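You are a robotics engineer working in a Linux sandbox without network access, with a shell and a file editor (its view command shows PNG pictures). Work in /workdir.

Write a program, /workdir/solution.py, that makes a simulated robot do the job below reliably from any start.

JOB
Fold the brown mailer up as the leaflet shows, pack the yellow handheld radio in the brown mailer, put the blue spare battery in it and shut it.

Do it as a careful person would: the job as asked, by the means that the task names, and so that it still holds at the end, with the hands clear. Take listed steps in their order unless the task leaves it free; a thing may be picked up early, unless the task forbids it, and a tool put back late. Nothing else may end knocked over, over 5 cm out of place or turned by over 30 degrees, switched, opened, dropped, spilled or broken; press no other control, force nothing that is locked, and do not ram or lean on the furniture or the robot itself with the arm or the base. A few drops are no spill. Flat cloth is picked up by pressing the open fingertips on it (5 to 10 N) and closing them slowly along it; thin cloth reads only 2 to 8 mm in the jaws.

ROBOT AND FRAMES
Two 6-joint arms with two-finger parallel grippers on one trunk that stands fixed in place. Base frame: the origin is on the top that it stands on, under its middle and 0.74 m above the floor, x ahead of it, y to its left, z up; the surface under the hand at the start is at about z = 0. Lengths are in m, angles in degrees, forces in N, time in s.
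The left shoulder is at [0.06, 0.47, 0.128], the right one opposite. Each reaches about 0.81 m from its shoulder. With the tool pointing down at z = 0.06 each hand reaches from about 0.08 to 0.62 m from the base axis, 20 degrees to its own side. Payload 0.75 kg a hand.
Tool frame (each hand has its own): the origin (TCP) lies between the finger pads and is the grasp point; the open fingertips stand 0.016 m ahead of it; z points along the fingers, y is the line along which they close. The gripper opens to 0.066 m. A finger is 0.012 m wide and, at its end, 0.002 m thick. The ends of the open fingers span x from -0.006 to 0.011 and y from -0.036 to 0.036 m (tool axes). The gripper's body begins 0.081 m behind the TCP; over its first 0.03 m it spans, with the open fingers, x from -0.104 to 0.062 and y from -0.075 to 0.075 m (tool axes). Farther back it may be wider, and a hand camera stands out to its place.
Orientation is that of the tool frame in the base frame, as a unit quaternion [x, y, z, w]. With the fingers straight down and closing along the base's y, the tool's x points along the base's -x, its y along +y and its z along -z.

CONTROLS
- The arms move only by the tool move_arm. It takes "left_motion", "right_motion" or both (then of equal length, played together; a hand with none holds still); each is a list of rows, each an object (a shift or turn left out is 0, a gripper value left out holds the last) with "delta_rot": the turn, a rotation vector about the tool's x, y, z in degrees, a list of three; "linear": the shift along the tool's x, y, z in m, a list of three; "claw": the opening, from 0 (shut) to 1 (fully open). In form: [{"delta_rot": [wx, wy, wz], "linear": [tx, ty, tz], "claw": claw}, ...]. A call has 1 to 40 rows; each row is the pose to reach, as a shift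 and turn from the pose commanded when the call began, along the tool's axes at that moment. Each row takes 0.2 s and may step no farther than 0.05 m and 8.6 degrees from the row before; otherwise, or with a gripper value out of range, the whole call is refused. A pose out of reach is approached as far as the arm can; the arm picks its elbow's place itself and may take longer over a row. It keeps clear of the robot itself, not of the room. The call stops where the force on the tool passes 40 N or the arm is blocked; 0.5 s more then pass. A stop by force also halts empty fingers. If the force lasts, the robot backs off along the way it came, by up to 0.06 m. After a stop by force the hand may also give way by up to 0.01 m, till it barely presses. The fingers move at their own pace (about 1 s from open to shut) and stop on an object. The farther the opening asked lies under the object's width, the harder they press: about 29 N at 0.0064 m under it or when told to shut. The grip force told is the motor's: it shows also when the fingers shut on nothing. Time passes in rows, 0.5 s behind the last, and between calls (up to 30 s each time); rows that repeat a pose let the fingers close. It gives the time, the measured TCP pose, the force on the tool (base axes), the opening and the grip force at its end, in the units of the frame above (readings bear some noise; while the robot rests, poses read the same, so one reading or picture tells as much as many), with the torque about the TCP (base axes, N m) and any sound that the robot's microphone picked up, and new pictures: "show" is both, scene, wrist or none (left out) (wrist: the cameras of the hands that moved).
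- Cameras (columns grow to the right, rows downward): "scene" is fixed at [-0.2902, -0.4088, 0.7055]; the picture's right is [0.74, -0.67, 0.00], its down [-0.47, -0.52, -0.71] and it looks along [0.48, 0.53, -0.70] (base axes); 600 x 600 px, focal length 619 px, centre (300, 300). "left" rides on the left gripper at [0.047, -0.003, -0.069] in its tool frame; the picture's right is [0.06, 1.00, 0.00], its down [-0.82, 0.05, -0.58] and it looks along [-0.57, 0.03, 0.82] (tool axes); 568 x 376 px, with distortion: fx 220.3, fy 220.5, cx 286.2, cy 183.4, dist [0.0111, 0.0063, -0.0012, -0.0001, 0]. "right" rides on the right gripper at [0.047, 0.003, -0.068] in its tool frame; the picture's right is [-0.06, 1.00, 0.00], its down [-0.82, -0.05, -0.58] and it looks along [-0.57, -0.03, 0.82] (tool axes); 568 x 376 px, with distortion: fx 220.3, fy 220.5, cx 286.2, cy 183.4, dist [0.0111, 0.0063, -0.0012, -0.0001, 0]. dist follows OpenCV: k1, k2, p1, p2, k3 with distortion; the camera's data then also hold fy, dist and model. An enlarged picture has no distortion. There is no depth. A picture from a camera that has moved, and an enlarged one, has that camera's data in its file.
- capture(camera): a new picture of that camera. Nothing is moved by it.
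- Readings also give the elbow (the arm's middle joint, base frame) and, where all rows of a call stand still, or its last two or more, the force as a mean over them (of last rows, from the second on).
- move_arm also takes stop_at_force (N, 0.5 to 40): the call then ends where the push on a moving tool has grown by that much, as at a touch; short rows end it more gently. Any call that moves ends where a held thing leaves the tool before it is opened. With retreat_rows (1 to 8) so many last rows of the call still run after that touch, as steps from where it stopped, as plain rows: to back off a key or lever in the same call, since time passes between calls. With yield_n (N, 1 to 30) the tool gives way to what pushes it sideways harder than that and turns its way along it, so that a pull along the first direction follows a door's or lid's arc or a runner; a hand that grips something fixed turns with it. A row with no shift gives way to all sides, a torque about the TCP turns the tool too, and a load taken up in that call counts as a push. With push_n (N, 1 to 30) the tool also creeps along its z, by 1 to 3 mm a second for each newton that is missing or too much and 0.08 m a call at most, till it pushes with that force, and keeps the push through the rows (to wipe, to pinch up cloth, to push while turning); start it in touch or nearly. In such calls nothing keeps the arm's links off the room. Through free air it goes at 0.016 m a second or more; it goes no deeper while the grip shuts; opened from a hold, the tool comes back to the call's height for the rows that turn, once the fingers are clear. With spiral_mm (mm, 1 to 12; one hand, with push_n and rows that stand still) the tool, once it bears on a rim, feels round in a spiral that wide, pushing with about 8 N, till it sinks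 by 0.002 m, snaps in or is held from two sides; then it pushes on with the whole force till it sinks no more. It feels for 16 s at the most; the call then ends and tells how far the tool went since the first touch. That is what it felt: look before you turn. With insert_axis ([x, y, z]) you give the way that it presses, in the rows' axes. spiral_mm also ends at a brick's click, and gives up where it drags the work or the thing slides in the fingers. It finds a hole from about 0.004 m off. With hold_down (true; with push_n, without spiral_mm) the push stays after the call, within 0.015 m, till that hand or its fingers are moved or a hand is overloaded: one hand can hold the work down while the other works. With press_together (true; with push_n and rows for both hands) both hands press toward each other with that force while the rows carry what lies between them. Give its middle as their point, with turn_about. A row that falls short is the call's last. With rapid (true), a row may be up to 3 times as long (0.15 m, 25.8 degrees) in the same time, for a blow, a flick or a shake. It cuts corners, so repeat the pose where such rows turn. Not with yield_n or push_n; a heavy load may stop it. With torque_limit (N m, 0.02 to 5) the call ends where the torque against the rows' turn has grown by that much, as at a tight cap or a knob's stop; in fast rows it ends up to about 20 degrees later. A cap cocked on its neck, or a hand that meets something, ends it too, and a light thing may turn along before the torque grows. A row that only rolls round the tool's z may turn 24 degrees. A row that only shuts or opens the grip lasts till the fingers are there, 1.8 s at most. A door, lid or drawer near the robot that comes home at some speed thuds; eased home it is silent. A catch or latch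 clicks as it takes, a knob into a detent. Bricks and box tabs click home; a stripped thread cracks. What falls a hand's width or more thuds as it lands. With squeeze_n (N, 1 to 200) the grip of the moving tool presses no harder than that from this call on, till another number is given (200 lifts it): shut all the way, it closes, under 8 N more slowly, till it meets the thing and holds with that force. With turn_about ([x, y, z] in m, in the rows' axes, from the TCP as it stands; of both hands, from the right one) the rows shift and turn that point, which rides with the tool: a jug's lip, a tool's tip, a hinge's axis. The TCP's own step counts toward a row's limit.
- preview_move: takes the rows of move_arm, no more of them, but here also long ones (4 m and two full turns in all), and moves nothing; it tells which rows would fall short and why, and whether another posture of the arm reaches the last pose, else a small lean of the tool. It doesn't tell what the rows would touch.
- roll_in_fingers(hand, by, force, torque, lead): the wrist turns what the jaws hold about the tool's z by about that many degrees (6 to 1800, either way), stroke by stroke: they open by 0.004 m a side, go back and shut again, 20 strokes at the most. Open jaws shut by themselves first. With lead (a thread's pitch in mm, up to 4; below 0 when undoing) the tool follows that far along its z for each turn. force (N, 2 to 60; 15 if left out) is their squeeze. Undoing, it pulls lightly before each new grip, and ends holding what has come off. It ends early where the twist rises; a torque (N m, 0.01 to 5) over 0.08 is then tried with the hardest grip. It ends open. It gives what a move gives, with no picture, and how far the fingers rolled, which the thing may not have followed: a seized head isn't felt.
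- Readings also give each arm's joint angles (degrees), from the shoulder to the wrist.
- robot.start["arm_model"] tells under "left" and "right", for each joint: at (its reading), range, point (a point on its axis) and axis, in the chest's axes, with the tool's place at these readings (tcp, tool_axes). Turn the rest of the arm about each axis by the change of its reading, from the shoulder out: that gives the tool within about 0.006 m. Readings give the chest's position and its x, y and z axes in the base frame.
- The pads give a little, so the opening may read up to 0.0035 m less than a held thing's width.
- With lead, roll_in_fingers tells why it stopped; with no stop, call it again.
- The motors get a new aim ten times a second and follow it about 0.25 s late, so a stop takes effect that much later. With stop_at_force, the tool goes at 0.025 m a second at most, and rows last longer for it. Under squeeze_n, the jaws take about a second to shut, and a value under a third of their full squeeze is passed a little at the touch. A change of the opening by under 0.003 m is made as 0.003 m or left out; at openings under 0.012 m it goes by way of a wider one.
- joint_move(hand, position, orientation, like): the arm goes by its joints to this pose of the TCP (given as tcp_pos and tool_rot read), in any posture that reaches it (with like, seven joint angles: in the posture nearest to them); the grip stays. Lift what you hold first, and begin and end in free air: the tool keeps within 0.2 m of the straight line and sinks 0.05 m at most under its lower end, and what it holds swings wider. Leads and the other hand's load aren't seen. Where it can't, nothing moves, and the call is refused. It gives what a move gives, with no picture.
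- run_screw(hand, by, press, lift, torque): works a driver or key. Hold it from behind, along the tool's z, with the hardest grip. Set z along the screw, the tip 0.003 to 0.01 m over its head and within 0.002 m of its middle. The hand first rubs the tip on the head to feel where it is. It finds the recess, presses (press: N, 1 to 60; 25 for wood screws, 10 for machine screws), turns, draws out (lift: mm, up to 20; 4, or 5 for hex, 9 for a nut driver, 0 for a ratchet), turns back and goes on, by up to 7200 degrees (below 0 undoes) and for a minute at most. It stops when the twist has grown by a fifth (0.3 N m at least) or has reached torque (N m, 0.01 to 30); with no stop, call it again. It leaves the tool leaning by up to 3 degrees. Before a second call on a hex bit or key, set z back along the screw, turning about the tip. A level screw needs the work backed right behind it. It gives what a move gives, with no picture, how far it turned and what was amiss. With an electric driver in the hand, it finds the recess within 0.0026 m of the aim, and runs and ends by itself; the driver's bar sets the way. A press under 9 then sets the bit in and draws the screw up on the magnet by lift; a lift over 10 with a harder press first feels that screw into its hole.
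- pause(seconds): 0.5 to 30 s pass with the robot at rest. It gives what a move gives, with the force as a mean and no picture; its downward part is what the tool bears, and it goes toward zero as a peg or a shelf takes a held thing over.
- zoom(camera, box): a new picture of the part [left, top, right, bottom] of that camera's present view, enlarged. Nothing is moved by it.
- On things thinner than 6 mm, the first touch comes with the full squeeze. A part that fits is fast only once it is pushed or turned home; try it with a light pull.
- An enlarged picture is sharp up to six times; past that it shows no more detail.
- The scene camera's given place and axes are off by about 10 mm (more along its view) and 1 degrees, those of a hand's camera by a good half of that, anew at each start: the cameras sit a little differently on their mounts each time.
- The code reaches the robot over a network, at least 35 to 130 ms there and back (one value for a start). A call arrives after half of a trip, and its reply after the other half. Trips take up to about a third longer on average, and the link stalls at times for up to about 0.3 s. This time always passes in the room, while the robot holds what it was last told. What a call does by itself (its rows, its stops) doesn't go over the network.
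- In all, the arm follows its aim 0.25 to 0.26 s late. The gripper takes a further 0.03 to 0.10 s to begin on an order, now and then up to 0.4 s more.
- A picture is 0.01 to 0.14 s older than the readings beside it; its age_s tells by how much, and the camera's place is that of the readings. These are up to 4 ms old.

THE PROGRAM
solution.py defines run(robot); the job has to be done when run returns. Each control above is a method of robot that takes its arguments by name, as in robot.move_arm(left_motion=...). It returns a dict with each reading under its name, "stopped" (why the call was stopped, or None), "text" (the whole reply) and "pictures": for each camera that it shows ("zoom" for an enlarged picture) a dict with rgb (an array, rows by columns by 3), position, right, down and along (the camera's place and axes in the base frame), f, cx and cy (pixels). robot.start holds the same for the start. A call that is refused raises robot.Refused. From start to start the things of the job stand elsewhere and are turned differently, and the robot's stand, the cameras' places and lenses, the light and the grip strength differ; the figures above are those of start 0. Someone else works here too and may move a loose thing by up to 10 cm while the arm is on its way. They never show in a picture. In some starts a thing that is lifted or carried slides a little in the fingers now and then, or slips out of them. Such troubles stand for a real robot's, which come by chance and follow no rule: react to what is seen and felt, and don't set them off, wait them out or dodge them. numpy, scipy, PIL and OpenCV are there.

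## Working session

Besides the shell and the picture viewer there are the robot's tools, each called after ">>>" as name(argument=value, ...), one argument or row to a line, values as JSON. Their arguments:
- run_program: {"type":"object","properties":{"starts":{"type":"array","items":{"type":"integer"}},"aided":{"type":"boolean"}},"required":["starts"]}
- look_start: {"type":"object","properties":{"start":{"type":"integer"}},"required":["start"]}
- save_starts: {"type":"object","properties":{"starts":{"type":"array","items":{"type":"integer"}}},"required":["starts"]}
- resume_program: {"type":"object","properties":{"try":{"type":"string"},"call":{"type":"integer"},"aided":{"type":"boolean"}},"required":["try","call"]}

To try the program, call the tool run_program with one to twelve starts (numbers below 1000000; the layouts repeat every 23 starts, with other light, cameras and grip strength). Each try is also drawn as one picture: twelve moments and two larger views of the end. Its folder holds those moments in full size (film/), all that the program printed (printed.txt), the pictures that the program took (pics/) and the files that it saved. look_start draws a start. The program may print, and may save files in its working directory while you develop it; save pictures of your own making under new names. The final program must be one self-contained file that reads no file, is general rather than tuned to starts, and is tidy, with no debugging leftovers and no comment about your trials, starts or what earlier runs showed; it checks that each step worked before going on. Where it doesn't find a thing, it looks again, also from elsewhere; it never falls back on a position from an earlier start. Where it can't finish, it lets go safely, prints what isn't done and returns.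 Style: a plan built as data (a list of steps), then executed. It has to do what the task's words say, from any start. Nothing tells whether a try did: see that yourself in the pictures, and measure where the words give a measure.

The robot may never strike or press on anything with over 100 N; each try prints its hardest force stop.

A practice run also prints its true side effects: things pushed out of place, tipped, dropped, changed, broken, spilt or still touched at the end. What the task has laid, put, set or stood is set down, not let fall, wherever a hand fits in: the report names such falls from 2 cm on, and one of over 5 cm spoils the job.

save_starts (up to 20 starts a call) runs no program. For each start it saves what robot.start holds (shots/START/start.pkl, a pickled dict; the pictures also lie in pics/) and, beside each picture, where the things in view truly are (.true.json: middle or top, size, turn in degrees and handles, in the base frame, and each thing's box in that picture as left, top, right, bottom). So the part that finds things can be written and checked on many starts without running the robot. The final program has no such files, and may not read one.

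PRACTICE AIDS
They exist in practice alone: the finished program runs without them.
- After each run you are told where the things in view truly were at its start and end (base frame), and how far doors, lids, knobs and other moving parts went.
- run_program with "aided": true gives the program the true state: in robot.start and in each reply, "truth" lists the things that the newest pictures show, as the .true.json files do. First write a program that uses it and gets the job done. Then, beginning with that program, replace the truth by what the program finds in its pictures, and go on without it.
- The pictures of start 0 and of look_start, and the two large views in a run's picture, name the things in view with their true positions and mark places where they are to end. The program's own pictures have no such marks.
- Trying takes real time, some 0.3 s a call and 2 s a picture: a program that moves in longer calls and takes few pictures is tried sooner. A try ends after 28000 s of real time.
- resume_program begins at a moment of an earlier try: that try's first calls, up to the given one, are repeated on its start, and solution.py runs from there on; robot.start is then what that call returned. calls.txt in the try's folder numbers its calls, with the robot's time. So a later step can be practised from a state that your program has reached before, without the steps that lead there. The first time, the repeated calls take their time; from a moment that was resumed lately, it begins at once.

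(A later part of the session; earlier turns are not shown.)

>>> run_program(
  starts=[14,1,7,21],
  aided=true,
)

```text
start 14: the program ran to its end; ended at 157 s after 90 calls; force stops 0; side effects: parcel front is still touched; picture: runs/038_start14/film.png
truly, at the start (base frame, m): brown mailer middle [0.156, 0.147, 0.002], turned -92.0 degrees; yellow handheld radio middle [0.136, -0.223, 0.021], turned -86.0 degrees; brown mailer inside top [0.16, 0.147, 0.003], turned -92.0 degrees; blue spare battery middle [0.035, -0.221, 0.019], turned -93.0 degrees; brown mailer lid middle [0.327, 0.141, 0.002], turned to -0.0 degrees (shut 90.0, open 0.0); brown mailer back wall middle [0.242, 0.144, 0.002], turned to -0.0 degrees (shut 90.0, open 0.0); brown mailer left lid wing middle [0.331, 0.244, 0.002], turned to 0.0 degrees (shut 90.0, open 0.0); brown mailer left back ear middle [0.245, 0.255, 0.002], turned to 0.0 degrees (shut 90.0, open 0.0); brown mailer tuck flap middle [0.408, 0.138, 0.002], turned to -0.0 degrees (shut 90.0, open 0.0); brown mailer right lid wing middle [0.323, 0.037, 0.002], turned to 0.0 degrees (shut 90.0, open 0.0); brown mailer right back ear middle [0.237, 0.033, 0.002], turned to 0.0 degrees (shut 90.0, open 0.0); brown mailer left outer wall middle [0.161, 0.271, 0.002], turned to -0.0 degrees (shut 90.0, open 0.0); brown mailer left wall top middle [0.162, 0.307, 0.002], turned to 0.0 degrees (shut 90.0, open 0.0); brown mailer right inner wall middle [0.148, -0.047, 0.002], turned to 0.0 degrees (shut 90.0, open 0.0); mailer leaflet middle [0.565, -0.026, 0.133], turned -82.0 degrees; brown mailer right outer wall middle [0.151, 0.024, 0.002], turned to -0.0 degrees (shut 90.0, open 0.0)
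truly, at the end (base frame, m): brown mailer middle [0.216, 0.142, 0.002], turned -90.0 degrees; yellow handheld radio middle [0.136, -0.223, 0.021], turned -86.0 degrees; brown mailer inside top [0.22, 0.142, 0.003], turned -90.0 degrees; blue spare battery middle [0.035, -0.221, 0.019], turned -93.0 degrees; brown mailer front wall middle [0.161, 0.142, 0.034], turned to 87.4 degrees (shut 90.0, open 0.0); brown mailer left outer wall middle [0.217, 0.266, 0.002], turned to 0.2 degrees (shut 90.0, open 0.0); brown mailer left wall top middle [0.217, 0.302, 0.002], turned to 0.0 degrees (shut 90.0, open 0.0); brown mailer left back ear middle [0.281, 0.253, 0.031], turned to -0.9 degrees (shut 90.0, open 0.0); brown mailer back wall middle [0.28, 0.142, 0.033], turned to 72.2 degrees (shut 90.0, open 0.0); brown mailer left inner wall middle [0.217, 0.337, 0.002], turned to -0.0 degrees (shut 90.0, open 0.0); brown mailer right front ear middle [0.16, 0.031, 0.033], turned to -1.0 degrees (shut 90.0, open 0.0); brown mailer right lid wing middle [0.338, 0.038, 0.085], turned to 0.1 degrees (shut 90.0, open 0.0); brown mailer right inner wall middle [0.216, -0.052, 0.002], turned to -0.0 degrees (shut 90.0, open 0.0); brown mailer left lid wing middle [0.338, 0.245, 0.085], turned to 0.2 degrees (shut 90.0, open 0.0); brown mailer right back ear middle [0.28, 0.031, 0.031], turned to -0.9 degrees (shut 90.0, open 0.0); brown mailer lid middle [0.338, 0.142, 0.085], turned to -48.3 degrees (shut 90.0, open 0.0)
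truly, parts that move: brown mailer lid turns from 90 (shut) to 0 (open) degrees: -0 at the start, -96.2 to 87.1 on the way, -48.3 at the end; brown mailer back wall turns from 90 (shut) to 0 (open) degrees: -0 at the start, -0.1 to 139.3 on the way, 72.2 at the end; brown mailer left lid wing turns from 90 (shut) to 0 (open) degrees: 0 at the start, 0 to 0.2 on the way, 0.2 at the end; brown mailer left back ear turns from 90 (shut) to 0 (open) degrees: 0 at the start, -6.7 to 0.5 on the way, -0.9 at the end; brown mailer tuck flap turns from 90 (shut) to 0 (open) degrees: -0 at the start, -0 to 9 on the way, 1.1 at the end; brown mailer right lid wing turns from 90 (shut) to 0 (open) degrees: 0 at the start, 0 to 0.1 on the way, 0.1 at the end; brown mailer right back ear turns from 90 (shut) to 0 (open) degrees: 0 at the start, -6.7 to 0.2 on the way, -0.9 at the end; brown mailer left outer wall turns from 90 (shut) to 0 (open) degrees: -0 at the start, -0 to 0.5 on the way, 0.2 at the end
.0 | r tip[38.9 -8.7  3.8] err[2.9 1.5 0.3] F[ 3.  -3.2 16.9] w0.0
   >  front=79 [165, 148, 2] -126.0 tilt 0
over | l tip[-34.8  25.4  18.8] err[-0.5  0.4  3.5] F[-6.1  2.8  6.8] w2.7
   >  front=139 Lfe=-4 Rfe=-4 [164, 148, 2] -126.0 tilt 0
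== checkpoint front call 57 t 102.5
edge | l tip[-41.4  27.9  23.4] err[1.3 2.9 0.7] F[-5.1  1.6 10.4] w2.0 | r tip[282.6 -27.3   0.1] err[ 0.1 -2.3 -0.6] F[10.2 -7.3  7.1] w65.9
lifted | l tip[-43.6  28.   23.3] err[-0.8  3.   0.6] F[-6.   3.4  9.8] w2.0 | r tip[276.5 -28.6  38.3] err[ 0.1 -3.6 -7.3] F[ 7.6 -3.2 -1.5] w65.9
   >  back=4 front=121 Lfe=-1 lid=6 Rfe=-1 tuck=2 [158, 151, 2] -131.0 tilt 0
up | l tip[-53.3  27.9  26.3] err[-3.5  2.9  1.1] F[ 0.1 -0.4 10.8] w2.0 | r tip[116.6 -27.9 167.5] err[-3.4 -2.9  5. ] F[ 3.6 -8.3  5.5] w65.9
   >  front=102 Lfe=-1 lid=87 Rfe=-1 tuck=9 [158, 153, 2] -130.0 tilt 0
  look lid [165. 180. -15.] -> [165.2 179.1 -15.8] back=1±0 lid=37±1 tuck=-0±1 [(89, 202), (298, 405)]
   >  front=81 Lfe=-1 lid=38 Rfe=-1? tuck=1 [168, 182, 2] -106.0 tilt 0
pinched | r tip[157.7 -42.9  47.2] err[-1.1 -0.9 -2.5] F[ 2.1  4.6 -1.3] w2.0
   >  front=81 Lfe=-1 lid=49 Rfe=-1? tuck=1 [168, 181, 2] -106.0 tilt 0
== checkpoint lid call 73 t 127.8
steered | l tip[36.1 44.4  4.1] err[-0.8  3.1  0.6] F[-5.6  1.  30.8] w0.0 | r tip[ 92.9 -42.9 121.1] err[-1.5 -0.9  0.8] F[6.4 1.3 0. ] w2.7
   >  back=76 front=81 Lfe=-1 lid=-8 Rfe=-1? tuck=1 [169, 181, 2] -105.0 tilt 0
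steered | l tip[36.2 44.4  4.1] err[-0.8  3.1  0.6] F[-6.3  1.3 31.1] w0.0 | r tip[129.7 -42.6 101.3] err[-2.5 -0.6  0.1] F[ 0.5 -4.7  0.1] w2.0
   >  back=48 front=81 Lfe=-1 lid=10 Rfe=-1? tuck=1 [169, 181, 2] -105.0 tilt 0
front | l tip[-58.6  50.1  29.9] err[-2.5  0.1 -2.2] F[-3.4  0.9  8.8] w2.0
steered | l tip[-57.7  50.7  29.9] err[-2.1  0.7 -2.2] F[-2.7  1.9 10.3] w2.0 | r tip[ 44.7 -42.8  87.6] err[-5.6 -0.8 -0.5] F[ 2.5 -2.5 10. ] w2.0
   >  back=138 front=88 Lbe=-3 Lfe=-1 lid=-94 Rbe=-3 Rfe=-1 tuck=1 [165, 183, 2] -106.0 tilt 0
steered | l tip[-56.8  50.8  30.1] err[-1.2  0.8 -2. ] F[ 0.5 -1.4  5.4] w2.0 | r tip[109.7 -42.5 106.5] err[-6.1 -0.5  0.4] F[-3.5 -8.5 -0.5] w2.0
   >  back=77 front=88 Lfe=-1? lid=-35 Rfe=-1 tuck=1 [166, 183, 2] -106.0 tilt 0
  look back [215. 138.   0.] -> [213.3 139.3  -0.3] front=85±0 back=72±1 lid=-47±1 tuck=-0±3 [(141, 451), (291, 475)]
   >  back=72 front=87 Lfe=-1? lid=-48 Rfe=-1 tuck=1? [216, 142, 2] -90.0 tilt 0
== checkpoint back call 90 t 156.4
wall 358.1711845397949 19:17:26 19:23:25

start 1: the program ran to its end; ended at 158 s after 89 calls; force stops 0; side effects: parcel front is still touched; picture: runs/038_start1/film.png
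truly, at the start (base frame, m): brown mailer middle [0.117, 0.176, 0.002], turned -74.0 degrees; yellow handheld radio middle [0.237, -0.262, 0.021], turned -81.0 degrees; brown mailer inside top [0.12, 0.177, 0.003], turned -74.0 degrees; blue spare battery middle [0.136, -0.27, 0.019], turned -88.0 degrees; brown mailer right lid wing middle [0.31, 0.125, 0.002], turned to 0.0 degrees (shut 90.0, open 0.0); brown mailer right back ear middle [0.229, 0.093, 0.002], turned to 0.0 degrees (shut 90.0, open 0.0); brown mailer lid middle [0.281, 0.224, 0.002], turned to -0.0 degrees (shut 90.0, open 0.0); brown mailer tuck flap middle [0.359, 0.247, 0.002], turned to -0.0 degrees (shut 90.0, open 0.0); mailer leaflet middle [0.549, 0.048, 0.133], turned -103.0 degrees; brown mailer back wall middle [0.2, 0.2, 0.002], turned to -0.0 degrees (shut 90.0, open 0.0); brown mailer right outer wall middle [0.151, 0.058, 0.002], turned to -0.0 degrees (shut 90.0, open 0.0); brown mailer right wall top middle [0.161, 0.023, 0.002], turned to 0.0 degrees (shut 90.0, open 0.0); brown mailer right inner wall middle [0.171, -0.011, 0.002], turned to 0.0 degrees (shut 90.0, open 0.0); black job board middle [0.181, -0.265, 0.012], turned -84.0 degrees; brown mailer left lid wing middle [0.252, 0.323, 0.002], turned to 0.0 degrees (shut 90.0, open 0.0); brown mailer left back ear middle [0.167, 0.307, 0.002], turned to 0.0 degrees (shut 90.0, open 0.0)
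truly, at the end (base frame, m): brown mailer middle [0.212, 0.137, 0.002], turned -90.0 degrees; yellow handheld radio middle [0.237, -0.262, 0.021], turned -81.0 degrees; brown mailer inside top [0.216, 0.137, 0.003], turned -90.0 degrees; blue spare battery middle [0.136, -0.27, 0.019], turned -88.0 degrees; brown mailer left front ear middle [0.156, 0.249, 0.033], turned to -1.0 degrees (shut 90.0, open 0.0); brown mailer front wall middle [0.156, 0.138, 0.034], turned to 87.4 degrees (shut 90.0, open 0.0); brown mailer left outer wall middle [0.212, 0.261, 0.002], turned to 0.4 degrees (shut 90.0, open 0.0); brown mailer left wall top middle [0.212, 0.297, 0.002], turned to 0.0 degrees (shut 90.0, open 0.0); brown mailer left back ear middle [0.276, 0.249, 0.031], turned to -1.0 degrees (shut 90.0, open 0.0); brown mailer back wall middle [0.276, 0.137, 0.033], turned to 71.3 degrees (shut 90.0, open 0.0); brown mailer left inner wall middle [0.212, 0.332, 0.002], turned to -0.0 degrees (shut 90.0, open 0.0); brown mailer right front ear middle [0.155, 0.026, 0.033], turned to -1.0 degrees (shut 90.0, open 0.0); brown mailer right lid wing middle [0.334, 0.034, 0.084], turned to 0.1 degrees (shut 90.0, open 0.0); brown mailer right inner wall middle [0.211, -0.057, 0.002], turned to -0.0 degrees (shut 90.0, open 0.0); brown mailer right back ear middle [0.275, 0.026, 0.031], turned to -1.0 degrees (shut 90.0, open 0.0); brown mailer left lid wing middle [0.335, 0.24, 0.084], turned to 0.2 degrees (shut 90.0, open 0.0)
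truly, parts that move: brown mailer right lid wing turns from 90 (shut) to 0 (open) degrees: 0 at the start, 0 to 0.1 on the way, 0.1 at the end; brown mailer right back ear turns from 90 (shut) to 0 (open) degrees: 0 at the start, -5.4 to 0.2 on the way, -1 at the end; brown mailer lid turns from 90 (shut) to 0 (open) degrees: -0 at the start, -95.2 to 88.1 on the way, -47.2 at the end; brown mailer tuck flap turns from 90 (shut) to 0 (open) degrees: -0 at the start, -0 to 8.9 on the way, 1 at the end; brown mailer back wall turns from 90 (shut) to 0 (open) degrees: -0 at the start, -0.1 to 138.4 on the way, 71.3 at the end; brown mailer right outer wall turns from 90 (shut) to 0 (open) degrees: -0 at the start, -0 to 0.2 on the way, 0 at the end; brown mailer right wall top turns from 90 (shut) to 0 (open) degrees: 0 at the start, 0 to 0 on the way, 0 at the end; brown mailer right inner wall turns from 90 (shut) to 0 (open) degrees: 0 at the start, 0 to 0 on the way, -0 at the end
2  4.9] err[1.7 2.1 1.4] F[ 2.1 -2.1 19.3] w0.0
   >  front=77 [158, 147, 2] -125.0 tilt 0
over | l tip[-33.6  24.1  17.9] err[ 0.8 -0.9  2.6] F[-5.3  3.2  8.4] w2.7
   >  front=140 Lfe=-6 Rfe=-6 [159, 146, 2] -125.0 tilt 0
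== checkpoint front call 56 t 104.3
edge | l tip[-39.7  26.   22.8] err[3.  1.  0.1] F[-3.   0.9 10. ] w1.9 | r tip[286.4 -25.4   1.4] err[ 3.9 -0.4  0.7] F[11.6 -5.1  8.3] w65.9
lifted | l tip[-45.1  26.3  22.4] err[ 1.6  1.3 -0.2] F[-2.6  0.8 11.5] w1.9 | r tip[276.7 -26.9  38.3] err[ 0.3 -1.9 -7.2] F[ 8.  -1.7 -1.9] w65.9
   >  back=4 front=120 Lfe=-1 lid=6 Rfe=-1 tuck=2 [157, 147, 2] -131.0 tilt 0
up | l tip[-53.8  26.6  25. ] err[-3.9  1.6 -0.2] F[-1.2  0.5 12.3] w2.1 | r tip[114.5 -26.3 168.3] err[-5.5 -1.3  5.8] F[ 3.4 -8.1  7.1] w65.4
   >  front=103 Lfe=-1 lid=88 Rfe=-1 tuck=9 [157, 148, 2] -130.0 tilt 0
  look lid [165. 180. -15.] -> [165.6 180.9 -15.3] back=1±0 lid=37±1 tuck=5±4 [(79, 190), (444, 559)]
   >  front=82 Lfe=-1 lid=39 Rfe=-1? [165, 180, 2] -105.0 tilt 0
pinched | r tip[157.6 -42.3  46.6] err[-1.2 -0.3 -2.9] F[ 2.5  5.1 -0.8] w1.9
   >  front=82 Lfe=-1 lid=48 Rfe=-1? tuck=1 [165, 180, 2] -105.0 tilt 0
== checkpoint lid call 72 t 129.0
steered | l tip[36.7 41.1  3.9] err[-0.7  2.   0.4] F[-4.4  1.7 25.6] w0.0 | r tip[ 94.3 -41.6 120. ] err[-0.1  0.4 -0.3] F[8.4 2.5 0.4] w2.6
   >  back=75 front=82 Lfe=-1 lid=-8 Rfe=-1? tuck=1 [166, 180, 2] -105.0 tilt 0
steered | l tip[36.7 41.1  3.9] err[-0.7  2.   0.4] F[-5.1  1.2 26.4] w0.0 | r tip[129.1 -41.6 101.4] err[-3.1  0.4  0.2] F[-0.9 -4.1 -0.9] w1.9
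   >  back=49 front=82 Lfe=-1 lid=8 Rfe=-1? tuck=1 [166, 180, 2] -105.0 tilt 0
front | l tip[-58.9  51.5  29.1] err[-2.7  1.5 -3. ] F[-4.6  2.7 10.3] w1.9
steered | l tip[-58.   51.3  29. ] err[-2.4  1.3 -3.1] F[-5.   1.2  6.9] w1.9 | r tip[ 44.1 -42.8  87.9] err[-6.2 -0.8 -0.2] F[ 3.3 -0.4  9. ] w1.9
   >  back=138 front=89 Lbe=-3 Lfe=-1 lid=-94 Rbe=-3 Rfe=-1? tuck=1 [161, 181, 2] -105.0 tilt 0
steered | l tip[-56.8  51.3  28.9] err[-1.1  1.3 -3.2] F[-0.3  1.6  7. ] w1.9 | r tip[108.6 -43.2 106.4] err[-7.2 -1.2  0.3] F[-2.9 -6.6  0.4] w1.9
   >  back=78 front=88 Lbe=-1 Lfe=-1 lid=-36 Rbe=-1 Rfe=-1? tuck=1 [163, 180, 2] -105.0 tilt 0
  look back [215. 138.   0.] -> [211.7 137.4  -0.5] front=86±0 back=71±0 lid=-48±1 tuck=6±9 [(177, 461), (393, 561)]
   >  back=71 front=87 Lbe=-1 Lfe=-1 lid=-47? Rbe=-1 Rfe=-1 tuck=1? [212, 137, 2] -90.0 tilt 0
== checkpoint back call 89 t 157.4
wall 367.2313389778137 19:17:26 19:23:34

start 7: the program ran to its end; ended at 157 s after 90 calls; force stops 0; side effects: parcel front is still touched; picture: runs/038_start7/film.png
truly, at the start (base frame, m): brown mailer middle [0.153, 0.131, 0.002], turned -57.0 degrees; yellow handheld radio middle [0.204, -0.23, 0.021], turned -74.0 degrees; brown mailer inside top [0.156, 0.133, 0.003], turned -57.0 degrees; blue spare battery middle [0.105, -0.25, 0.019], turned -81.0 degrees; brown mailer right lid wing middle [0.353, 0.135, 0.002], turned to 0.0 degrees (shut 90.0, open 0.0); brown mailer right back ear middle [0.284, 0.082, 0.002], turned to 0.0 degrees (shut 90.0, open 0.0); brown mailer lid middle [0.297, 0.223, 0.002], turned to -0.0 degrees (shut 90.0, open 0.0); brown mailer back wall middle [0.226, 0.177, 0.002], turned to -0.0 degrees (shut 90.0, open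 0.0); brown mailer right outer wall middle [0.219, 0.026, 0.002], turned to -0.0 degrees (shut 90.0, open 0.0); mailer leaflet middle [0.558, 0.029, 0.133], turned -99.0 degrees; brown mailer right wall top middle [0.239, -0.004, 0.002], turned to 0.0 degrees (shut 90.0, open 0.0); brown mailer right inner wall middle [0.257, -0.034, 0.002], turned to 0.0 degrees (shut 90.0, open 0.0); brown mailer tuck flap middle [0.366, 0.266, 0.002], turned to -0.0 degrees (shut 90.0, open 0.0); black job board middle [0.149, -0.24, 0.012], turned -77.0 degrees; brown mailer right front ear middle [0.141, -0.009, 0.002], turned to -0.0 degrees (shut 90.0, open 0.0); brown mailer left lid wing middle [0.242, 0.31, 0.002], turned to 0.0 degrees (shut 90.0, open 0.0)
truly, at the end (base frame, m): brown mailer middle [0.223, 0.141, 0.002], turned -91.0 degrees; yellow handheld radio middle [0.204, -0.23, 0.021], turned -74.0 degrees; brown mailer inside top [0.227, 0.141, 0.003], turned -91.0 degrees; blue spare battery middle [0.105, -0.25, 0.019], turned -81.0 degrees; brown mailer front wall middle [0.167, 0.141, 0.034], turned to 87.5 degrees (shut 90.0, open 0.0); brown mailer left outer wall middle [0.224, 0.264, 0.002], turned to 0.4 degrees (shut 90.0, open 0.0); brown mailer left wall top middle [0.224, 0.3, 0.002], turned to -0.0 degrees (shut 90.0, open 0.0); brown mailer back wall middle [0.287, 0.14, 0.032], turned to 71.0 degrees (shut 90.0, open 0.0); brown mailer left back ear middle [0.288, 0.252, 0.031], turned to -1.0 degrees (shut 90.0, open 0.0); brown mailer left inner wall middle [0.225, 0.335, 0.002], turned to -0.0 degrees (shut 90.0, open 0.0); brown mailer right front ear middle [0.166, 0.03, 0.033], turned to -1.0 degrees (shut 90.0, open 0.0); brown mailer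 right lid wing middle [0.345, 0.036, 0.083], turned to 0.1 degrees (shut 90.0, open 0.0); brown mailer right inner wall middle [0.221, -0.054, 0.002], turned to -0.0 degrees (shut 90.0, open 0.0); brown mailer left lid wing middle [0.347, 0.243, 0.083], turned to 0.1 degrees (shut 90.0, open 0.0); brown mailer right back ear middle [0.286, 0.029, 0.031], turned to -1.0 degrees (shut 90.0, open 0.0); brown mailer lid middle [0.346, 0.14, 0.083], turned to -48.2 degrees (shut 90.0, open 0.0)
truly, parts that move: brown mailer right lid wing turns from 90 (shut) to 0 (open) degrees: 0 at the start, 0 to 0.2 on the way, 0.1 at the end; brown mailer right back ear turns from 90 (shut) to 0 (open) degrees: 0 at the start, -5.6 to 0.1 on the way, -1 at the end; brown mailer lid turns from 90 (shut) to 0 (open) degrees: -0 at the start, -95.4 to 87.5 on the way, -48.2 at the end; brown mailer back wall turns from 90 (shut) to 0 (open) degrees: -0 at the start, -0.1 to 138.5 on the way, 71 at the end; brown mailer right outer wall turns from 90 (shut) to 0 (open) degrees: -0 at the start, -0 to 0.2 on the way, 0 at the end; brown mailer right wall top turns from 90 (shut) to 0 (open) degrees: 0 at the start, 0 to 0 on the way, 0 at the end; brown mailer right inner wall turns from 90 (shut) to 0 (open) degrees: 0 at the start, 0 to 0 on the way, -0 at the end; brown mailer tuck flap turns from 90 (shut) to 0 (open) degrees: -0 at the start, -0 to 9.6 on the way, 1 at the end
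0.7 1.4] F[ 3.6 -5.3 19.1] w0.0
   >  front=80 [167, 135, 2] -119.0 tilt 0
over | l tip[-35.4  19.   18.2] err[-1.1 -6.   2.9] F[-4.5  0.9  8.8] w2.5
   >  front=140 Lfe=-5 Rfe=-5 [168, 134, 2] -120.0 tilt 0
== checkpoint front call 57 t 103.6
edge | l tip[-40.9  20.8  23.2] err[ 1.8 -4.2  0.5] F[-3.5  0.6 12.4] w1.8 | r tip[284.7 -25.9   1.8] err[ 2.2 -0.9  1.1] F[11.1 -6.5  8.8] w65.9
lifted | l tip[-45.1  21.5  23.1] err[-0.2 -3.5  0.4] F[-2.8  0.7 12.5] w2.2 | r tip[276.5 -27.8  38.7] err[ 0.  -2.8 -6.8] F[ 7.5 -0.9 -2.1] w65.9
   >  back=4 front=121 Lfe=-1 lid=6 Rfe=-1 tuck=2 [164, 146, 2] -132.0 tilt 0
up | l tip[-53.9  22.5  25.8] err[-4.1 -2.5  0.6] F[-0.9 -1.2 13.9] w1.8 | r tip[115.6 -26.  168.7] err[-4.4 -1.   6.2] F[ 2.9 -5.3  7.6] w65.9
   >  front=102 Lfe=-1 lid=88 Rfe=-1 tuck=9 [164, 149, 2] -131.0 tilt 0
  look lid [165. 180. -15.] -> [164.4 180.  -15.6] back=1±0 lid=37±1 tuck=1±1 [(112, 218), (345, 404)]
   >  front=82 Lfe=-1 lid=38 Rfe=-1? tuck=1 [174, 180, 2] -106.0 tilt 0
pinched | r tip[159.  -42.8  47.5] err[ 0.1 -0.8 -2.4] F[ 2.8  6.6 -1.2] w1.8
   >  front=82 Lfe=-1? lid=48 Rfe=-1? tuck=1 [174, 180, 2] -106.0 tilt 0
== checkpoint lid call 73 t 128.7
steered | l tip[35.  38.9  3.8] err[-3.3 -1.6  0.3] F[-4.5 -0.8 25.1] w0.0 | r tip[ 95.  -42.2 120.3] err[ 0.6 -0.2  0. ] F[ 7.9  2.  -0.6] w2.2
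   >  back=77 front=82 Lfe=-1? lid=-12 Rfe=-1? tuck=1 [174, 181, 2] -106.0 tilt 0
steered | l tip[35.  38.9  3.8] err[-3.3 -1.6  0.3] F[-5.2 -0.7 25.3] w0.0 | r tip[131.6 -42.7 100.9] err[-0.6 -0.7 -0.3] F[-0.8 -4.7  1.9] w1.8
   >  back=48 front=82 Lfe=-1? lid=8 Rfe=-1? tuck=1 [174, 181, 2] -106.0 tilt 0
front | l tip[-58.8  50.4  29.7] err[-2.7  0.4 -2.4] F[-3.8  0.3  7.9] w1.8
steered | l tip[-57.7  50.7  29.5] err[-2.1  0.7 -2.6] F[-4.1  2.8 10.8] w1.8 | r tip[ 46.6 -42.7  88.3] err[-3.7 -0.7  0.2] F[3.3 1.2 9.1] w1.8
   >  back=138 front=88 Lbe=-3 Lfe=-1? lid=-94 Rbe=-3 Rfe=-1 tuck=1 [171, 181, 2] -106.0 tilt 0
steered | l tip[-56.9  51.   29.9] err[-1.3  1.  -2.3] F[-2.4  1.7  7.4] w1.8 | r tip[108.8 -43.6 106.4] err[-7.  -1.6  0.4] F[-3.7 -6.9  0.1] w1.8
   >  back=79 front=88 Lbe=-1 Lfe=-1? lid=-38 Rbe=-1 Rfe=-1 tuck=1 [172, 181, 2] -106.0 tilt 0
  look back [215. 138.   0.] -> [213.2 140.2  -0.4] front=85±0 back=70±0 lid=-47±1 tuck=-0±6 [(195, 445), (325, 470)]
   >  back=71 front=88 Lbe=-1 Lfe=-1? lid=-48 Rbe=-1 Rfe=-1 tuck=1? [223, 141, 2] -91.0 tilt 0
== checkpoint back call 90 t 156.7
wall 366.2616431713104 19:17:27 19:23:33

start 21: the program crashed; ended at 134 s after 80 calls; force stops 1, the hardest at 61 N; side effects: parcel front is still touched; parcel lid is still touched; picture: runs/038_start21/film.png
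truly, at the start (base frame, m): brown mailer middle [0.154, 0.099, 0.002], turned -94.0 degrees; yellow handheld radio middle [0.199, -0.24, 0.021], turned -82.0 degrees; brown mailer inside top [0.158, 0.099, 0.003], turned -94.0 degrees; blue spare battery middle [0.098, -0.246, 0.019], turned -89.0 degrees; brown mailer lid middle [0.325, 0.087, 0.002], turned to -0.0 degrees (shut 90.0, open 0.0); brown mailer tuck flap middle [0.406, 0.082, 0.002], turned to -0.0 degrees (shut 90.0, open 0.0); brown mailer right lid wing middle [0.318, -0.016, 0.002], turned to 0.0 degrees (shut 90.0, open 0.0); brown mailer back wall middle [0.24, 0.093, 0.002], turned to -0.0 degrees (shut 90.0, open 0.0); brown mailer left lid wing middle [0.332, 0.19, 0.002], turned to 0.0 degrees (shut 90.0, open 0.0); brown mailer right back ear middle [0.231, -0.018, 0.002], turned to 0.0 degrees (shut 90.0, open 0.0); mailer leaflet middle [0.57, 0.116, 0.133], turned -99.0 degrees; brown mailer left back ear middle [0.246, 0.204, 0.002], turned to 0.0 degrees (shut 90.0, open 0.0); brown mailer right outer wall middle [0.145, -0.024, 0.002], turned to -0.0 degrees (shut 90.0, open 0.0); brown mailer left outer wall middle [0.162, 0.222, 0.002], turned to -0.0 degrees (shut 90.0, open 0.0); brown mailer right wall top middle [0.143, -0.06, 0.002], turned to 0.0 degrees (shut 90.0, open 0.0); brown mailer left wall top middle [0.165, 0.258, 0.002], turned to 0.0 degrees (shut 90.0, open 0.0)
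truly, at the end (base frame, m): brown mailer middle [0.175, 0.169, 0.005], turned -102.0 degrees; yellow handheld radio middle [0.199, -0.24, 0.021], turned -82.0 degrees; brown mailer inside top [0.179, 0.168, 0.006], turned -102.0 degrees; blue spare battery middle [0.098, -0.246, 0.019], turned -89.0 degrees; brown mailer right lid wing middle [0.282, 0.045, 0.097], turned to 0.1 degrees (shut 90.0, open 0.0); brown mailer lid middle [0.303, 0.146, 0.093], turned to 11.9 degrees (shut 90.0, open 0.0); brown mailer left front ear middle [0.134, 0.292, 0.03], turned to -1.1 degrees (shut 90.0, open 0.0); brown mailer tuck flap middle [0.348, 0.139, 0.161], turned to 1.0 degrees (shut 90.0, open 0.0); brown mailer front wall middle [0.112, 0.183, 0.035], turned to 70.1 degrees (shut 90.0, open 0.0); brown mailer left outer wall middle [0.2, 0.29, 0.002], turned to 2.0 degrees (shut 90.0, open 0.0); brown mailer back wall middle [0.251, 0.154, 0.027], turned to 44.1 degrees (shut 90.0, open 0.0); brown mailer right back ear middle [0.228, 0.046, 0.03], turned to 0.1 degrees (shut 90.0, open 0.0); brown mailer left wall top middle [0.207, 0.325, 0.002], turned to 0.0 degrees (shut 90.0, open 0.0); brown mailer left back ear middle [0.272, 0.263, 0.023], turned to 0.3 degrees (shut 90.0, open 0.0); brown mailer left inner wall middle [0.214, 0.36, 0.002], turned to -0.0 degrees (shut 90.0, open 0.0); brown mailer left lid wing middle [0.324, 0.247, 0.09], turned to 0.2 degrees (shut 90.0, open 0.0)
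truly, parts that move: brown mailer lid turns from 90 (shut) to 0 (open) degrees: -0 at the start, -10 to 85.2 on the way, 11.9 at the end; brown mailer tuck flap turns from 90 (shut) to 0 (open) degrees: -0 at the start, -0 to 8.9 on the way, 1 at the end; brown mailer right lid wing turns from 90 (shut) to 0 (open) degrees: 0 at the start, 0 to 0.1 on the way, 0.1 at the end; brown mailer back wall turns from 90 (shut) to 0 (open) degrees: -0 at the start, -0 to 76.1 on the way, 44.1 at the end; brown mailer left lid wing turns from 90 (shut) to 0 (open) degrees: 0 at the start, 0 to 0.2 on the way, 0.2 at the end; brown mailer right back ear turns from 90 (shut) to 0 (open) degrees: 0 at the start, -0.1 to 0.1 on the way, 0.1 at the end; brown mailer left back ear turns from 90 (shut) to 0 (open) degrees: 0 at the start, 0 to 0.3 on the way, 0.3 at the end; brown mailer right outer wall turns from 90 (shut) to 0 (open) degrees: -0 at the start, -0 to 0.2 on the way, 0 at the end
 back=4 front=120 Lfe=-1 lid=6 Rfe=-1 tuck=2 [158, 153, 2] -132.0 tilt 0
up | l tip[-55.1  24.9  25. ] err[-5.2 -0.1 -0.1] F[-0.3  0.5 10.9] w1.9 | r tip[118.4 -23.  167.3] err[-1.6  2.   4.8] F[ 3.7 -7.   7.1] w66.0
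   >  front=103 Lfe=-1 lid=85 Rfe=-1 tuck=9 [159, 154, 2] -131.0 tilt 0
  look lid [165. 180. -15.] -> [164.8 180.8 -15.1] back=1±1 lid=36±1 tuck=0±1 [(90, 209), (295, 421)]
   >  front=81 Lfe=-1 lid=37 Rfe=-1? tuck=1 [170, 184, 2] -104.0 tilt 0
pinched | r tip[158.8 -42.1  47.5] err[-0.1 -0.1 -3. ] F[ 2.9  6.4 -1.2] w1.9
   >  front=81 Lfe=-1 lid=48 Rfe=-1? tuck=1 [170, 184, 2] -104.0 tilt 0
== checkpoint lid call 73 t 124.9
steered | l tip[34.8 39.9  4. ] err[-3.6  0.6  0.5] F[-2.5 -0.2 21.8] w0.0 | r tip[ 92.7 -41.6 119.2] err[-1.7  0.4 -1.1] F[ 7.9  4.2 -0.7] w2.4
   >  back=76 front=81 Lfe=-1 lid=-10 Rfe=-1? tuck=1 [170, 185, 2] -104.0 tilt 0
steered | l tip[34.6 39.6  4. ] err[-3.7  0.3  0.5] F[-1.4 -0.2 20.9] w0.0 | r tip[127.1 -42.8 102.6] err[-5.1 -0.8  1.4] F[-0.7 -1.5  0.7] w1.9
   >  back=50 front=81 Lfe=-1 lid=6 Rfe=-1? tuck=1 [170, 185, 2] -105.0 tilt 0
   !! 80 ['stopped in row 4 (left hand): the force on the tool passed its limit at 61 N (the readings are from after the stop); the commanded pose is now the measured one']
Traceback (most recent call last):
  File "solution.py", line 1072, in run
    c.break_back(); c.take_front('left'); c.raise_back(); c.rig.swing({'right':[c.tip((130,-220,170),0,10,-25)]})
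                    ~~~~~~~~~~~~^^^^^^^^
  File "solution.py", line 880, in take_front
    self.rig.move({hand: [way, way.but(claw=0), way.but(claw=0), self.pinch_front(hand, 86, slant=20)]}, rest=1)
    ~~~~~~~~~~~~~^^^^^^^^^^^^^^^^^^^^^^^^^^^^^^^^^^^^^^^^^^^^^^^^^^^^^^^^^^^^^^^^^^^^^^^^^^^^^^^^^^^^^^^^^^^^^^^
  File "solution.py", line 246, in move
    self.play({hand: rows + rows[-1:] * rest for hand, rows in aims.items()}, **options)
    ~~~~~~~~~^^^^^^^^^^^^^^^^^^^^^^^^^^^^^^^^^^^^^^^^^^^^^^^^^^^^^^^^^^^^^^^^^^^^^^^^^^^
  File "solution.py", line 297, in play
    raise Failed(f"a move was stopped: {stopped}")
<run_path>.Failed: a move was stopped: stopped in row 4 (left hand): the force on the tool passed its limit at 61 N (the readings are from after the stop); the commanded pose is now the measured one
```

View /workdir/runs/038_start21/film.png

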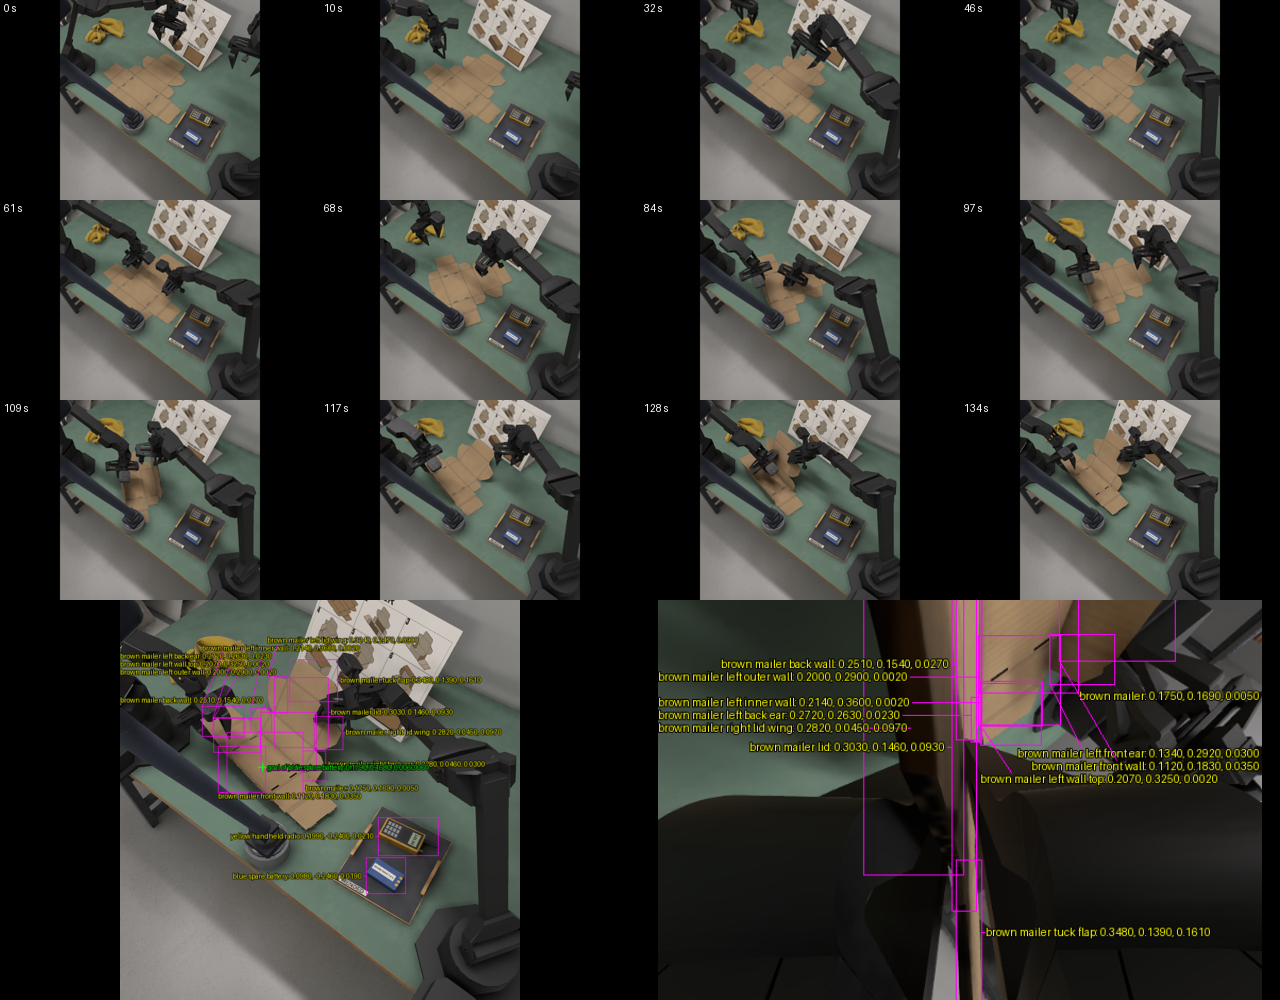

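```bash
cd /workdir && for s in 21 7 1 14; do echo "== $s"; head -24 runs/038_start$s/printed.txt | cut -c1-200; done; tail -12 runs/038_start21/calls.txt; ls runs/038_start21/film
```

```text
== 21
calib [148.4  96.5  -4.7] [(360, 399), (265, 376), (205, 266), (149, 223), (254, 365), (233, 329), (366, 393), (274, 382), (211, 267), (149, 236), (248, 367), (219, 317), (421, 517)] [0.3 0.3 0.1 0.1 
[-0.3 -0.5  0.   2.7  1.   4.5] [-2.1 -2.1  8.9  0.7  0.3  0.2]
[-0.5 -0.6  0.1  0.1  3.3 -4.5] [-1.4  5.8  4.5  0.8  0.2  0.1]
wall 104.14737272262573
== checkpoint calib call 29 t 54.2
grip | l tip[85.  98.9  4.4] err[-0.  -1.1  0.9] F[ 0.6  0.7 12.3] w0.0 | r tip[ 85.1 -99.1   6.6] err[0.1 0.9 3.1] F[-0.7 -7.3 11.1] w0.0
dragged | l tip[ 82.5 101.1   4.9] err[-2.5  1.1  1.4] F[-9.4 -0.4 13.9] w0.0 | r tip[ 95.6 -93.4   5.5] err[10.6  6.6  2. ] F[ 6.7 -3.   9.9] w0.0
  look dragged [156.9 140.8 -38.2] -> [155.7 127.9 -31.6]  [(352, 495), (302, 392), (381, 517)]
   >   [161, 130, 2] -121.0 tilt 0
== checkpoint drag call 37 t 67.3
touch | l tip[-126.9   21.5    0.7] err[-1.1 -0.5 -0. ] F[-1.5 -1.6  5.2] w66.0 | r tip[39.4 -6.   2.8] err[ 3.4 -1.  -0.7] F[ 1.7 -6.6  6.8] w0.0
edge | l tip[-119.8   22.4    1. ] err[0.  0.4 0.3] F[-15.8   2.4   2.8] w66.0 | r tip[39.3 -4.5  2.4] err[ 3.3  0.5 -0.4] F[ 7.7 -5.2 19.1] w0.0
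lifted | l tip[-98.7  24.1  42. ] err[7.8 2.1 1.2] F[-0.5 -0.4 -2.9] w66.0 | r tip[40.1 -4.1  2.4] err[ 4.1  0.9 -0.4] F[ 6.6 -3.7 18.1] w0.0
   >  front=8 [163, 133, 2] -122.0 tilt 0
  look cracked [155.7 127.9 -31.6] -> [158.6 128.9 -32.7] front=7±1 [(107, 237)]
   >  front=8 [163, 133, 2] -122.0 tilt 0
pinched | l tip[-59.1  22.9  25.4] err[-0.9 -2.1  0.2] F[ 2.2 -4.  -0.1] w1.9 | r tip[38.6 -5.6  2.7] err[ 4.5  1.1 -0.8] F[ 3.5 -5.  16.2] w0.0
   >  front=80 [164, 133, 2] -122.0 tilt 0
over | l tip[-35.4  22.6  18.5] err[-1.1 -2.4  3.3] F[-6.1  2.4  6.5] w2.6
   >  front=139 Lfe=-4 Rfe=-4 [165, 131, 2] -122.0 tilt 0
== checkpoint front call 57 t 100.5
edge | l tip[-42.4  23.   23.3] err[ 0.3 -2.   0.6] F[ 1.4 -1.4  4.8] w1.9 | r tip[283.5 -24.2   2. ] err[1.  0.8 1.3] F[11.2 -3.4 12.1] w66.0
lifted | l tip[-48.2  24.7  22.8] err[-4.5 -0.3  0.1] F[-4.3  0.6  4.8] w1.9 | r tip[273.2 -26.   37.4] err[-3.2 -1.  -8.2] F[ 5.9 -1.7 -3.1] w66.0
   >  back=4 front=120 Lfe=-1 lid=6 Rfe=-1 tuck=2 [158, 153, 2] -132.0 tilt 0
== 7
calib [143.6 130.2  32.6] [(319, 393), (233, 340), (226, 282), (200, 263), (190, 322), (253, 347), (347, 417), (353, 423), (238, 285), (166, 224), (314, 393), (256, 355), (509, 517)] [0.3 0.2 0.1 0.1 
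[ 0.5 -0.  -0.2 -0.3  3.  -5.9] [-0.8  4.6 -0.6  0.4 -0.3 -0. ]
[-1.  -0.8  0.8  3.2  1.9 -0. ] [ 6.6 -3.6 -8.  -0.5  0.  -0. ]
wall 103.56894397735596
== checkpoint calib call 29 t 55.1
grip | l tip[ 86.1 101.4   3.7] err[1.1 1.4 0.2] F[ 1.3  1.2 16.2] w0.0 | r tip[  85.5 -101.2    7.8] err[ 0.5 -1.2  4.3] F[-7.4 -7.4 10.3] w0.0
dragged | l tip[ 83.5 105.    4.3] err[-1.5  5.   0.8] F[-8.   3.3 12.3] w0.0 | r tip[ 94.8 -92.2   7.6] err[9.8 7.8 4.1] F[0.2 6.1 7.4] w0.0
  look dragged [159.3 143.3 -38.7] -> [155.6 131.  -28.1]  [(329, 492), (343, 429), (374, 517)]
   >   [165, 131, 2] -118.0 tilt 0
== checkpoint drag call 37 t 70.1
touch | l tip[-128.9   21.7    0.2] err[-3.1 -0.3 -0.5] F[-2.  -0.1  8.9] w65.9 | r tip[39.  -5.5  5. ] err[ 3.  -0.5  1.5] F[ 2.1 -8.6 10.3] w0.0
edge | l tip[-120.3   22.4    0.6] err[-0.5  0.4 -0.1] F[-16.7   5.4   4.1] w65.9 | r tip[39.2 -4.7  5. ] err[ 3.2  0.3 -0. ] F[ 6.2 -4.4 14.9] w0.0
lifted | l tip[-108.    22.9   38.2] err[-1.4  0.9 -2.5] F[-2.6  0.1 -3.1] w65.9 | r tip[40.3 -4.3  5. ] err[ 3.8  0.7 -0. ] F[ 5.3 -2.  16.3] w0.0
   >  front=10 [167, 135, 2] -119.0 tilt 0
  look cracked [155.2 131.2 -28.1] -> [158.8 136.5 -28.9] front=10±1 [(114, 236)]
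   >  front=10 [167, 135, 2] -119.0 tilt 0
pinched | l tip[-59.4  19.9  26.2] err[-1.2 -5.1  1. ] F[ 2.1 -4.6 -0. ] w1.8 | r tip[ 39.6 -10.2   4.9] err[3.7 0.7 1.4] F[ 3.6 -5.3 19.1] w0.0
   >  front=80 [167, 135, 2] -119.0 tilt 0
over | l tip[-35.4  19.   18.2] err[-1.1 -6.   2.9] F[-4.5  0.9  8.8] w2.5
   >  front=140 Lfe=-5 Rfe=-5 [168, 134, 2] -120.0 tilt 0
== checkpoint front call 57 t 103.6
edge | l tip[-40.9  20.8  23.2] err[ 1.8 -4.2  0.5] F[-3.5  0.6 12.4] w1.8 | r tip[284.7 -25.9   1.8] err[ 2.2 -0.9  1.1] F[11.1 -6.5  8.8] w65.9
lifted | l tip[-45.1  21.5  23.1] err[-0.2 -3.5  0.4] F[-2.8  0.7 12.5] w2.2 | r tip[276.5 -27.8  38.7] err[ 0.  -2.8 -6.8] F[ 7.5 -0.9 -2.1] w65.9
   >  back=4 front=121 Lfe=-1 lid=6 Rfe=-1 tuck=2 [164, 146, 2] -132.0 tilt 0
== 1
calib [117.4 177.1  15.9] [(333, 384), (293, 374), (238, 283), (165, 245), (245, 363), (297, 347), (324, 397), (302, 398), (226, 281), (125, 231), (277, 378), (274, 354), (464, 517)] [0.3 0.2 0.1 0.1 
[ 0.6 -0.1 -0.1 -1.4 -0.3 -0.5] [ 5.  -4.6 12.9  0.7 -0.1 -0.1]
[-0.9 -0.  -0.1  1.6  1.5 -1. ] [ 0.9 -4.  -0.3  0.2 -0.2 -0.2]
wall 104.80638837814331
== checkpoint calib call 29 t 56.4
grip | l tip[ 83.9 100.8   3.7] err[-1.1  0.8  0.2] F[-0.6  3.2 17.9] w0.0 | r tip[  85.7 -100.9    7.8] err[ 0.7 -0.9  4.3] F[ -6.7 -10.4  11.8] w0.0
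dragged | l tip[ 83.2 107.7   4.1] err[-1.8  7.7  0.6] F[-8.   5.2 12.7] w0.0 | r tip[ 91.9 -92.6   7.5] err[6.9 7.4 4. ] F[1.4 4.6 9.1] w0.0
  look dragged [159.5 146.1 -39.5] -> [155.5 141.9 -34.3]  [(356, 492), (341, 417), (396, 517)]
   >   [155, 141, 2] -124.0 tilt 0
== checkpoint drag call 37 t 71.3
touch | l tip[-127.6   23.     0.5] err[-1.8  1.  -0.2] F[-2.3  0.6  9.7] w65.8 | r tip[37.5 -4.9  5.2] err[1.5 0.1 1.7] F[ 4.  -7.6  9.4] w0.0
edge | l tip[-119.8   23.2    0.8] err[0.  1.2 0.1] F[-19.7   4.5   6.1] w65.9 | r tip[37.7 -4.3  5.1] err[ 1.7  0.7 -0.1] F[ 6.8 -2.9 16.6] w0.0
lifted | l tip[-97.4  24.6  42.3] err[9.2 2.6 1.5] F[ 0.1 -0.7 -2.9] w65.6 | r tip[37.9 -3.1  4.9] err[ 1.9  1.9 -0.3] F[ 4.6 -1.5 14.7] w0.0
   >  front=9 [158, 146, 2] -125.0 tilt 0
  look cracked [155.5 141.9 -34.3] -> [158.1 147.1 -35.1] front=8±1 [(104, 234)]
   >  front=9 [158, 147, 2] -125.0 tilt 0
pinched | l tip[-58.   24.5  25.1] err[ 0.2 -0.5 -0.1] F[ 1.7 -3.  -0.1] w2.2 | r tip[38.7 -8.2  4.9] err[1.7 2.1 1.4] F[ 2.1 -2.1 19.3] w0.0
   >  front=77 [158, 147, 2] -125.0 tilt 0
over | l tip[-33.6  24.1  17.9] err[ 0.8 -0.9  2.6] F[-5.3  3.2  8.4] w2.7
   >  front=140 Lfe=-6 Rfe=-6 [159, 146, 2] -125.0 tilt 0
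== checkpoint front call 56 t 104.3
edge | l tip[-39.7  26.   22.8] err[3.  1.  0.1] F[-3.   0.9 10. ] w1.9 | r tip[286.4 -25.4   1.4] err[ 3.9 -0.4  0.7] F[11.6 -5.1  8.3] w65.9
lifted | l tip[-45.1  26.3  22.4] err[ 1.6  1.3 -0.2] F[-2.6  0.8 11.5] w1.9 | r tip[276.7 -26.9  38.3] err[ 0.3 -1.9 -7.2] F[ 8.  -1.7 -1.9] w65.9
   >  back=4 front=120 Lfe=-1 lid=6 Rfe=-1 tuck=2 [157, 147, 2] -131.0 tilt 0
== 14
calib [152.9 145.   -2.3] [(383, 424), (259, 388), (202, 275), (152, 220), (212, 368), (230, 337), (341, 367), (264, 378), (183, 265), (168, 242), (240, 356), (212, 316), (460, 517)] [0.3 0.3 0.1 0.1 
[-1.  -0.1 -0.4  3.9  1.2  1.7] [ 2.  -3.7  7.1 -0.4  0.4  0.2]
[ 1.4  0.3  0.1 -3.8  0.3 -5.1] [ 4.2 -1.3 18.7 -1.  -0.3 -0.3]
wall 101.44847083091736
== checkpoint calib call 29 t 54.9
grip | l tip[ 84.4 100.    4.6] err[-0.6  0.   1.1] F[ 0.3  1.7 17.2] w0.0 | r tip[  86.2 -100.4    6.5] err[ 1.2 -0.4  3. ] F[-1.2 -7.2 12.3] w0.0
dragged | l tip[ 83.2 108.5   4.5] err[-1.8  8.5  1. ] F[-7.8  5.6 12.7] w0.0 | r tip[ 94.6 -91.6   6.8] err[9.6 8.4 3.3] F[1.7 4.6 8.5] w0.0
  look dragged [160.4 145.  -38.7] -> [157.3 142.  -34.1]  [(337, 491), (308, 385), (334, 517)]
   >   [161, 144, 2] -124.0 tilt 0
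== checkpoint drag call 37 t 68.3
touch | l tip[-126.4   23.7    1.2] err[-0.6  1.7  0.5] F[-1.2 -0.3  8.2] w65.5 | r tip[37.7 -4.4  4. ] err[1.7 0.6 0.5] F[ 3.1 -7.3  9.2] w0.0
edge | l tip[-120.2   24.1    1.3] err[-0.4  2.1  0.6] F[-17.6   5.2   7.2] w65.9 | r tip[37.5 -4.2  3.8] err[ 1.5  0.8 -0.2] F[ 6.2 -5.  17.5] w0.0
lifted | l tip[-97.7  26.6  43.3] err[8.9 4.6 2.6] F[-1.9  1.2 -2.1] w65.5 | r tip[39.  -3.9  3.9] err[ 2.6  1.1 -0.1] F[ 5.8 -5.  16.2] w0.0
   >  front=7 [164, 148, 2] -125.0 tilt 0
  look cracked [156.9 142.3 -34.1] -> [160.9 146.9 -35.5] front=7±1 [(114, 240)]
   >  front=7 [164, 148, 2] -125.0 tilt 0
pinched | l tip[-56.9  26.2  26.3] err[1.3 1.2 1.2] F[ 2.1 -2.5  0.8] w2.0 | r tip[38.9 -8.7  3.8] err[2.9 1.5 0.3] F[ 3.  -3.2 16.9] w0.0
   >  front=79 [165, 148, 2] -126.0 tilt 0
over | l tip[-34.8  25.4  18.8] err[-0.5  0.4  3.5] F[-6.1  2.8  6.8] w2.7
   >  front=139 Lfe=-4 Rfe=-4 [164, 148, 2] -126.0 tilt 0
== checkpoint front call 57 t 102.5
edge | l tip[-41.4  27.9  23.4] err[1.3 2.9 0.7] F[-5.1  1.6 10.4] w2.0 | r tip[282.6 -27.3   0.1] err[ 0.1 -2.3 -0.6] F[10.2 -7.3  7.1] w65.9
lifted | l tip[-43.6  28.   23.3] err[-0.8  3.   0.6] F[-6.   3.4  9.8] w2.0 | r tip[276.5 -28.6  38.3] err[ 0.1 -3.6 -7.3] F[ 7.6 -3.2 -1.5] w65.9
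   >  back=4 front=121 Lfe=-1 lid=6 Rfe=-1 tuck=2 [158, 151, 2] -131.0 tilt 0
69 119.4 s move_arm
70 121.1 s move_arm
71 121.2 s capture
72 121.3 s capture
73 124.9 s move_arm
74 127.8 s move_arm
75 127.9 s capture
76 129.4 s move_arm
77 129.5 s capture
78 130.9 s move_arm
79 132.4 s move_arm
80 133.7 s move_arm
00_0s.png
01_10s.png
02_32s.png
03_46s.png
04_61s.png
05_68s.png
06_84s.png
07_97s.png
08_109s.png
09_117s.png
10_128s.png
11_134s.png
```

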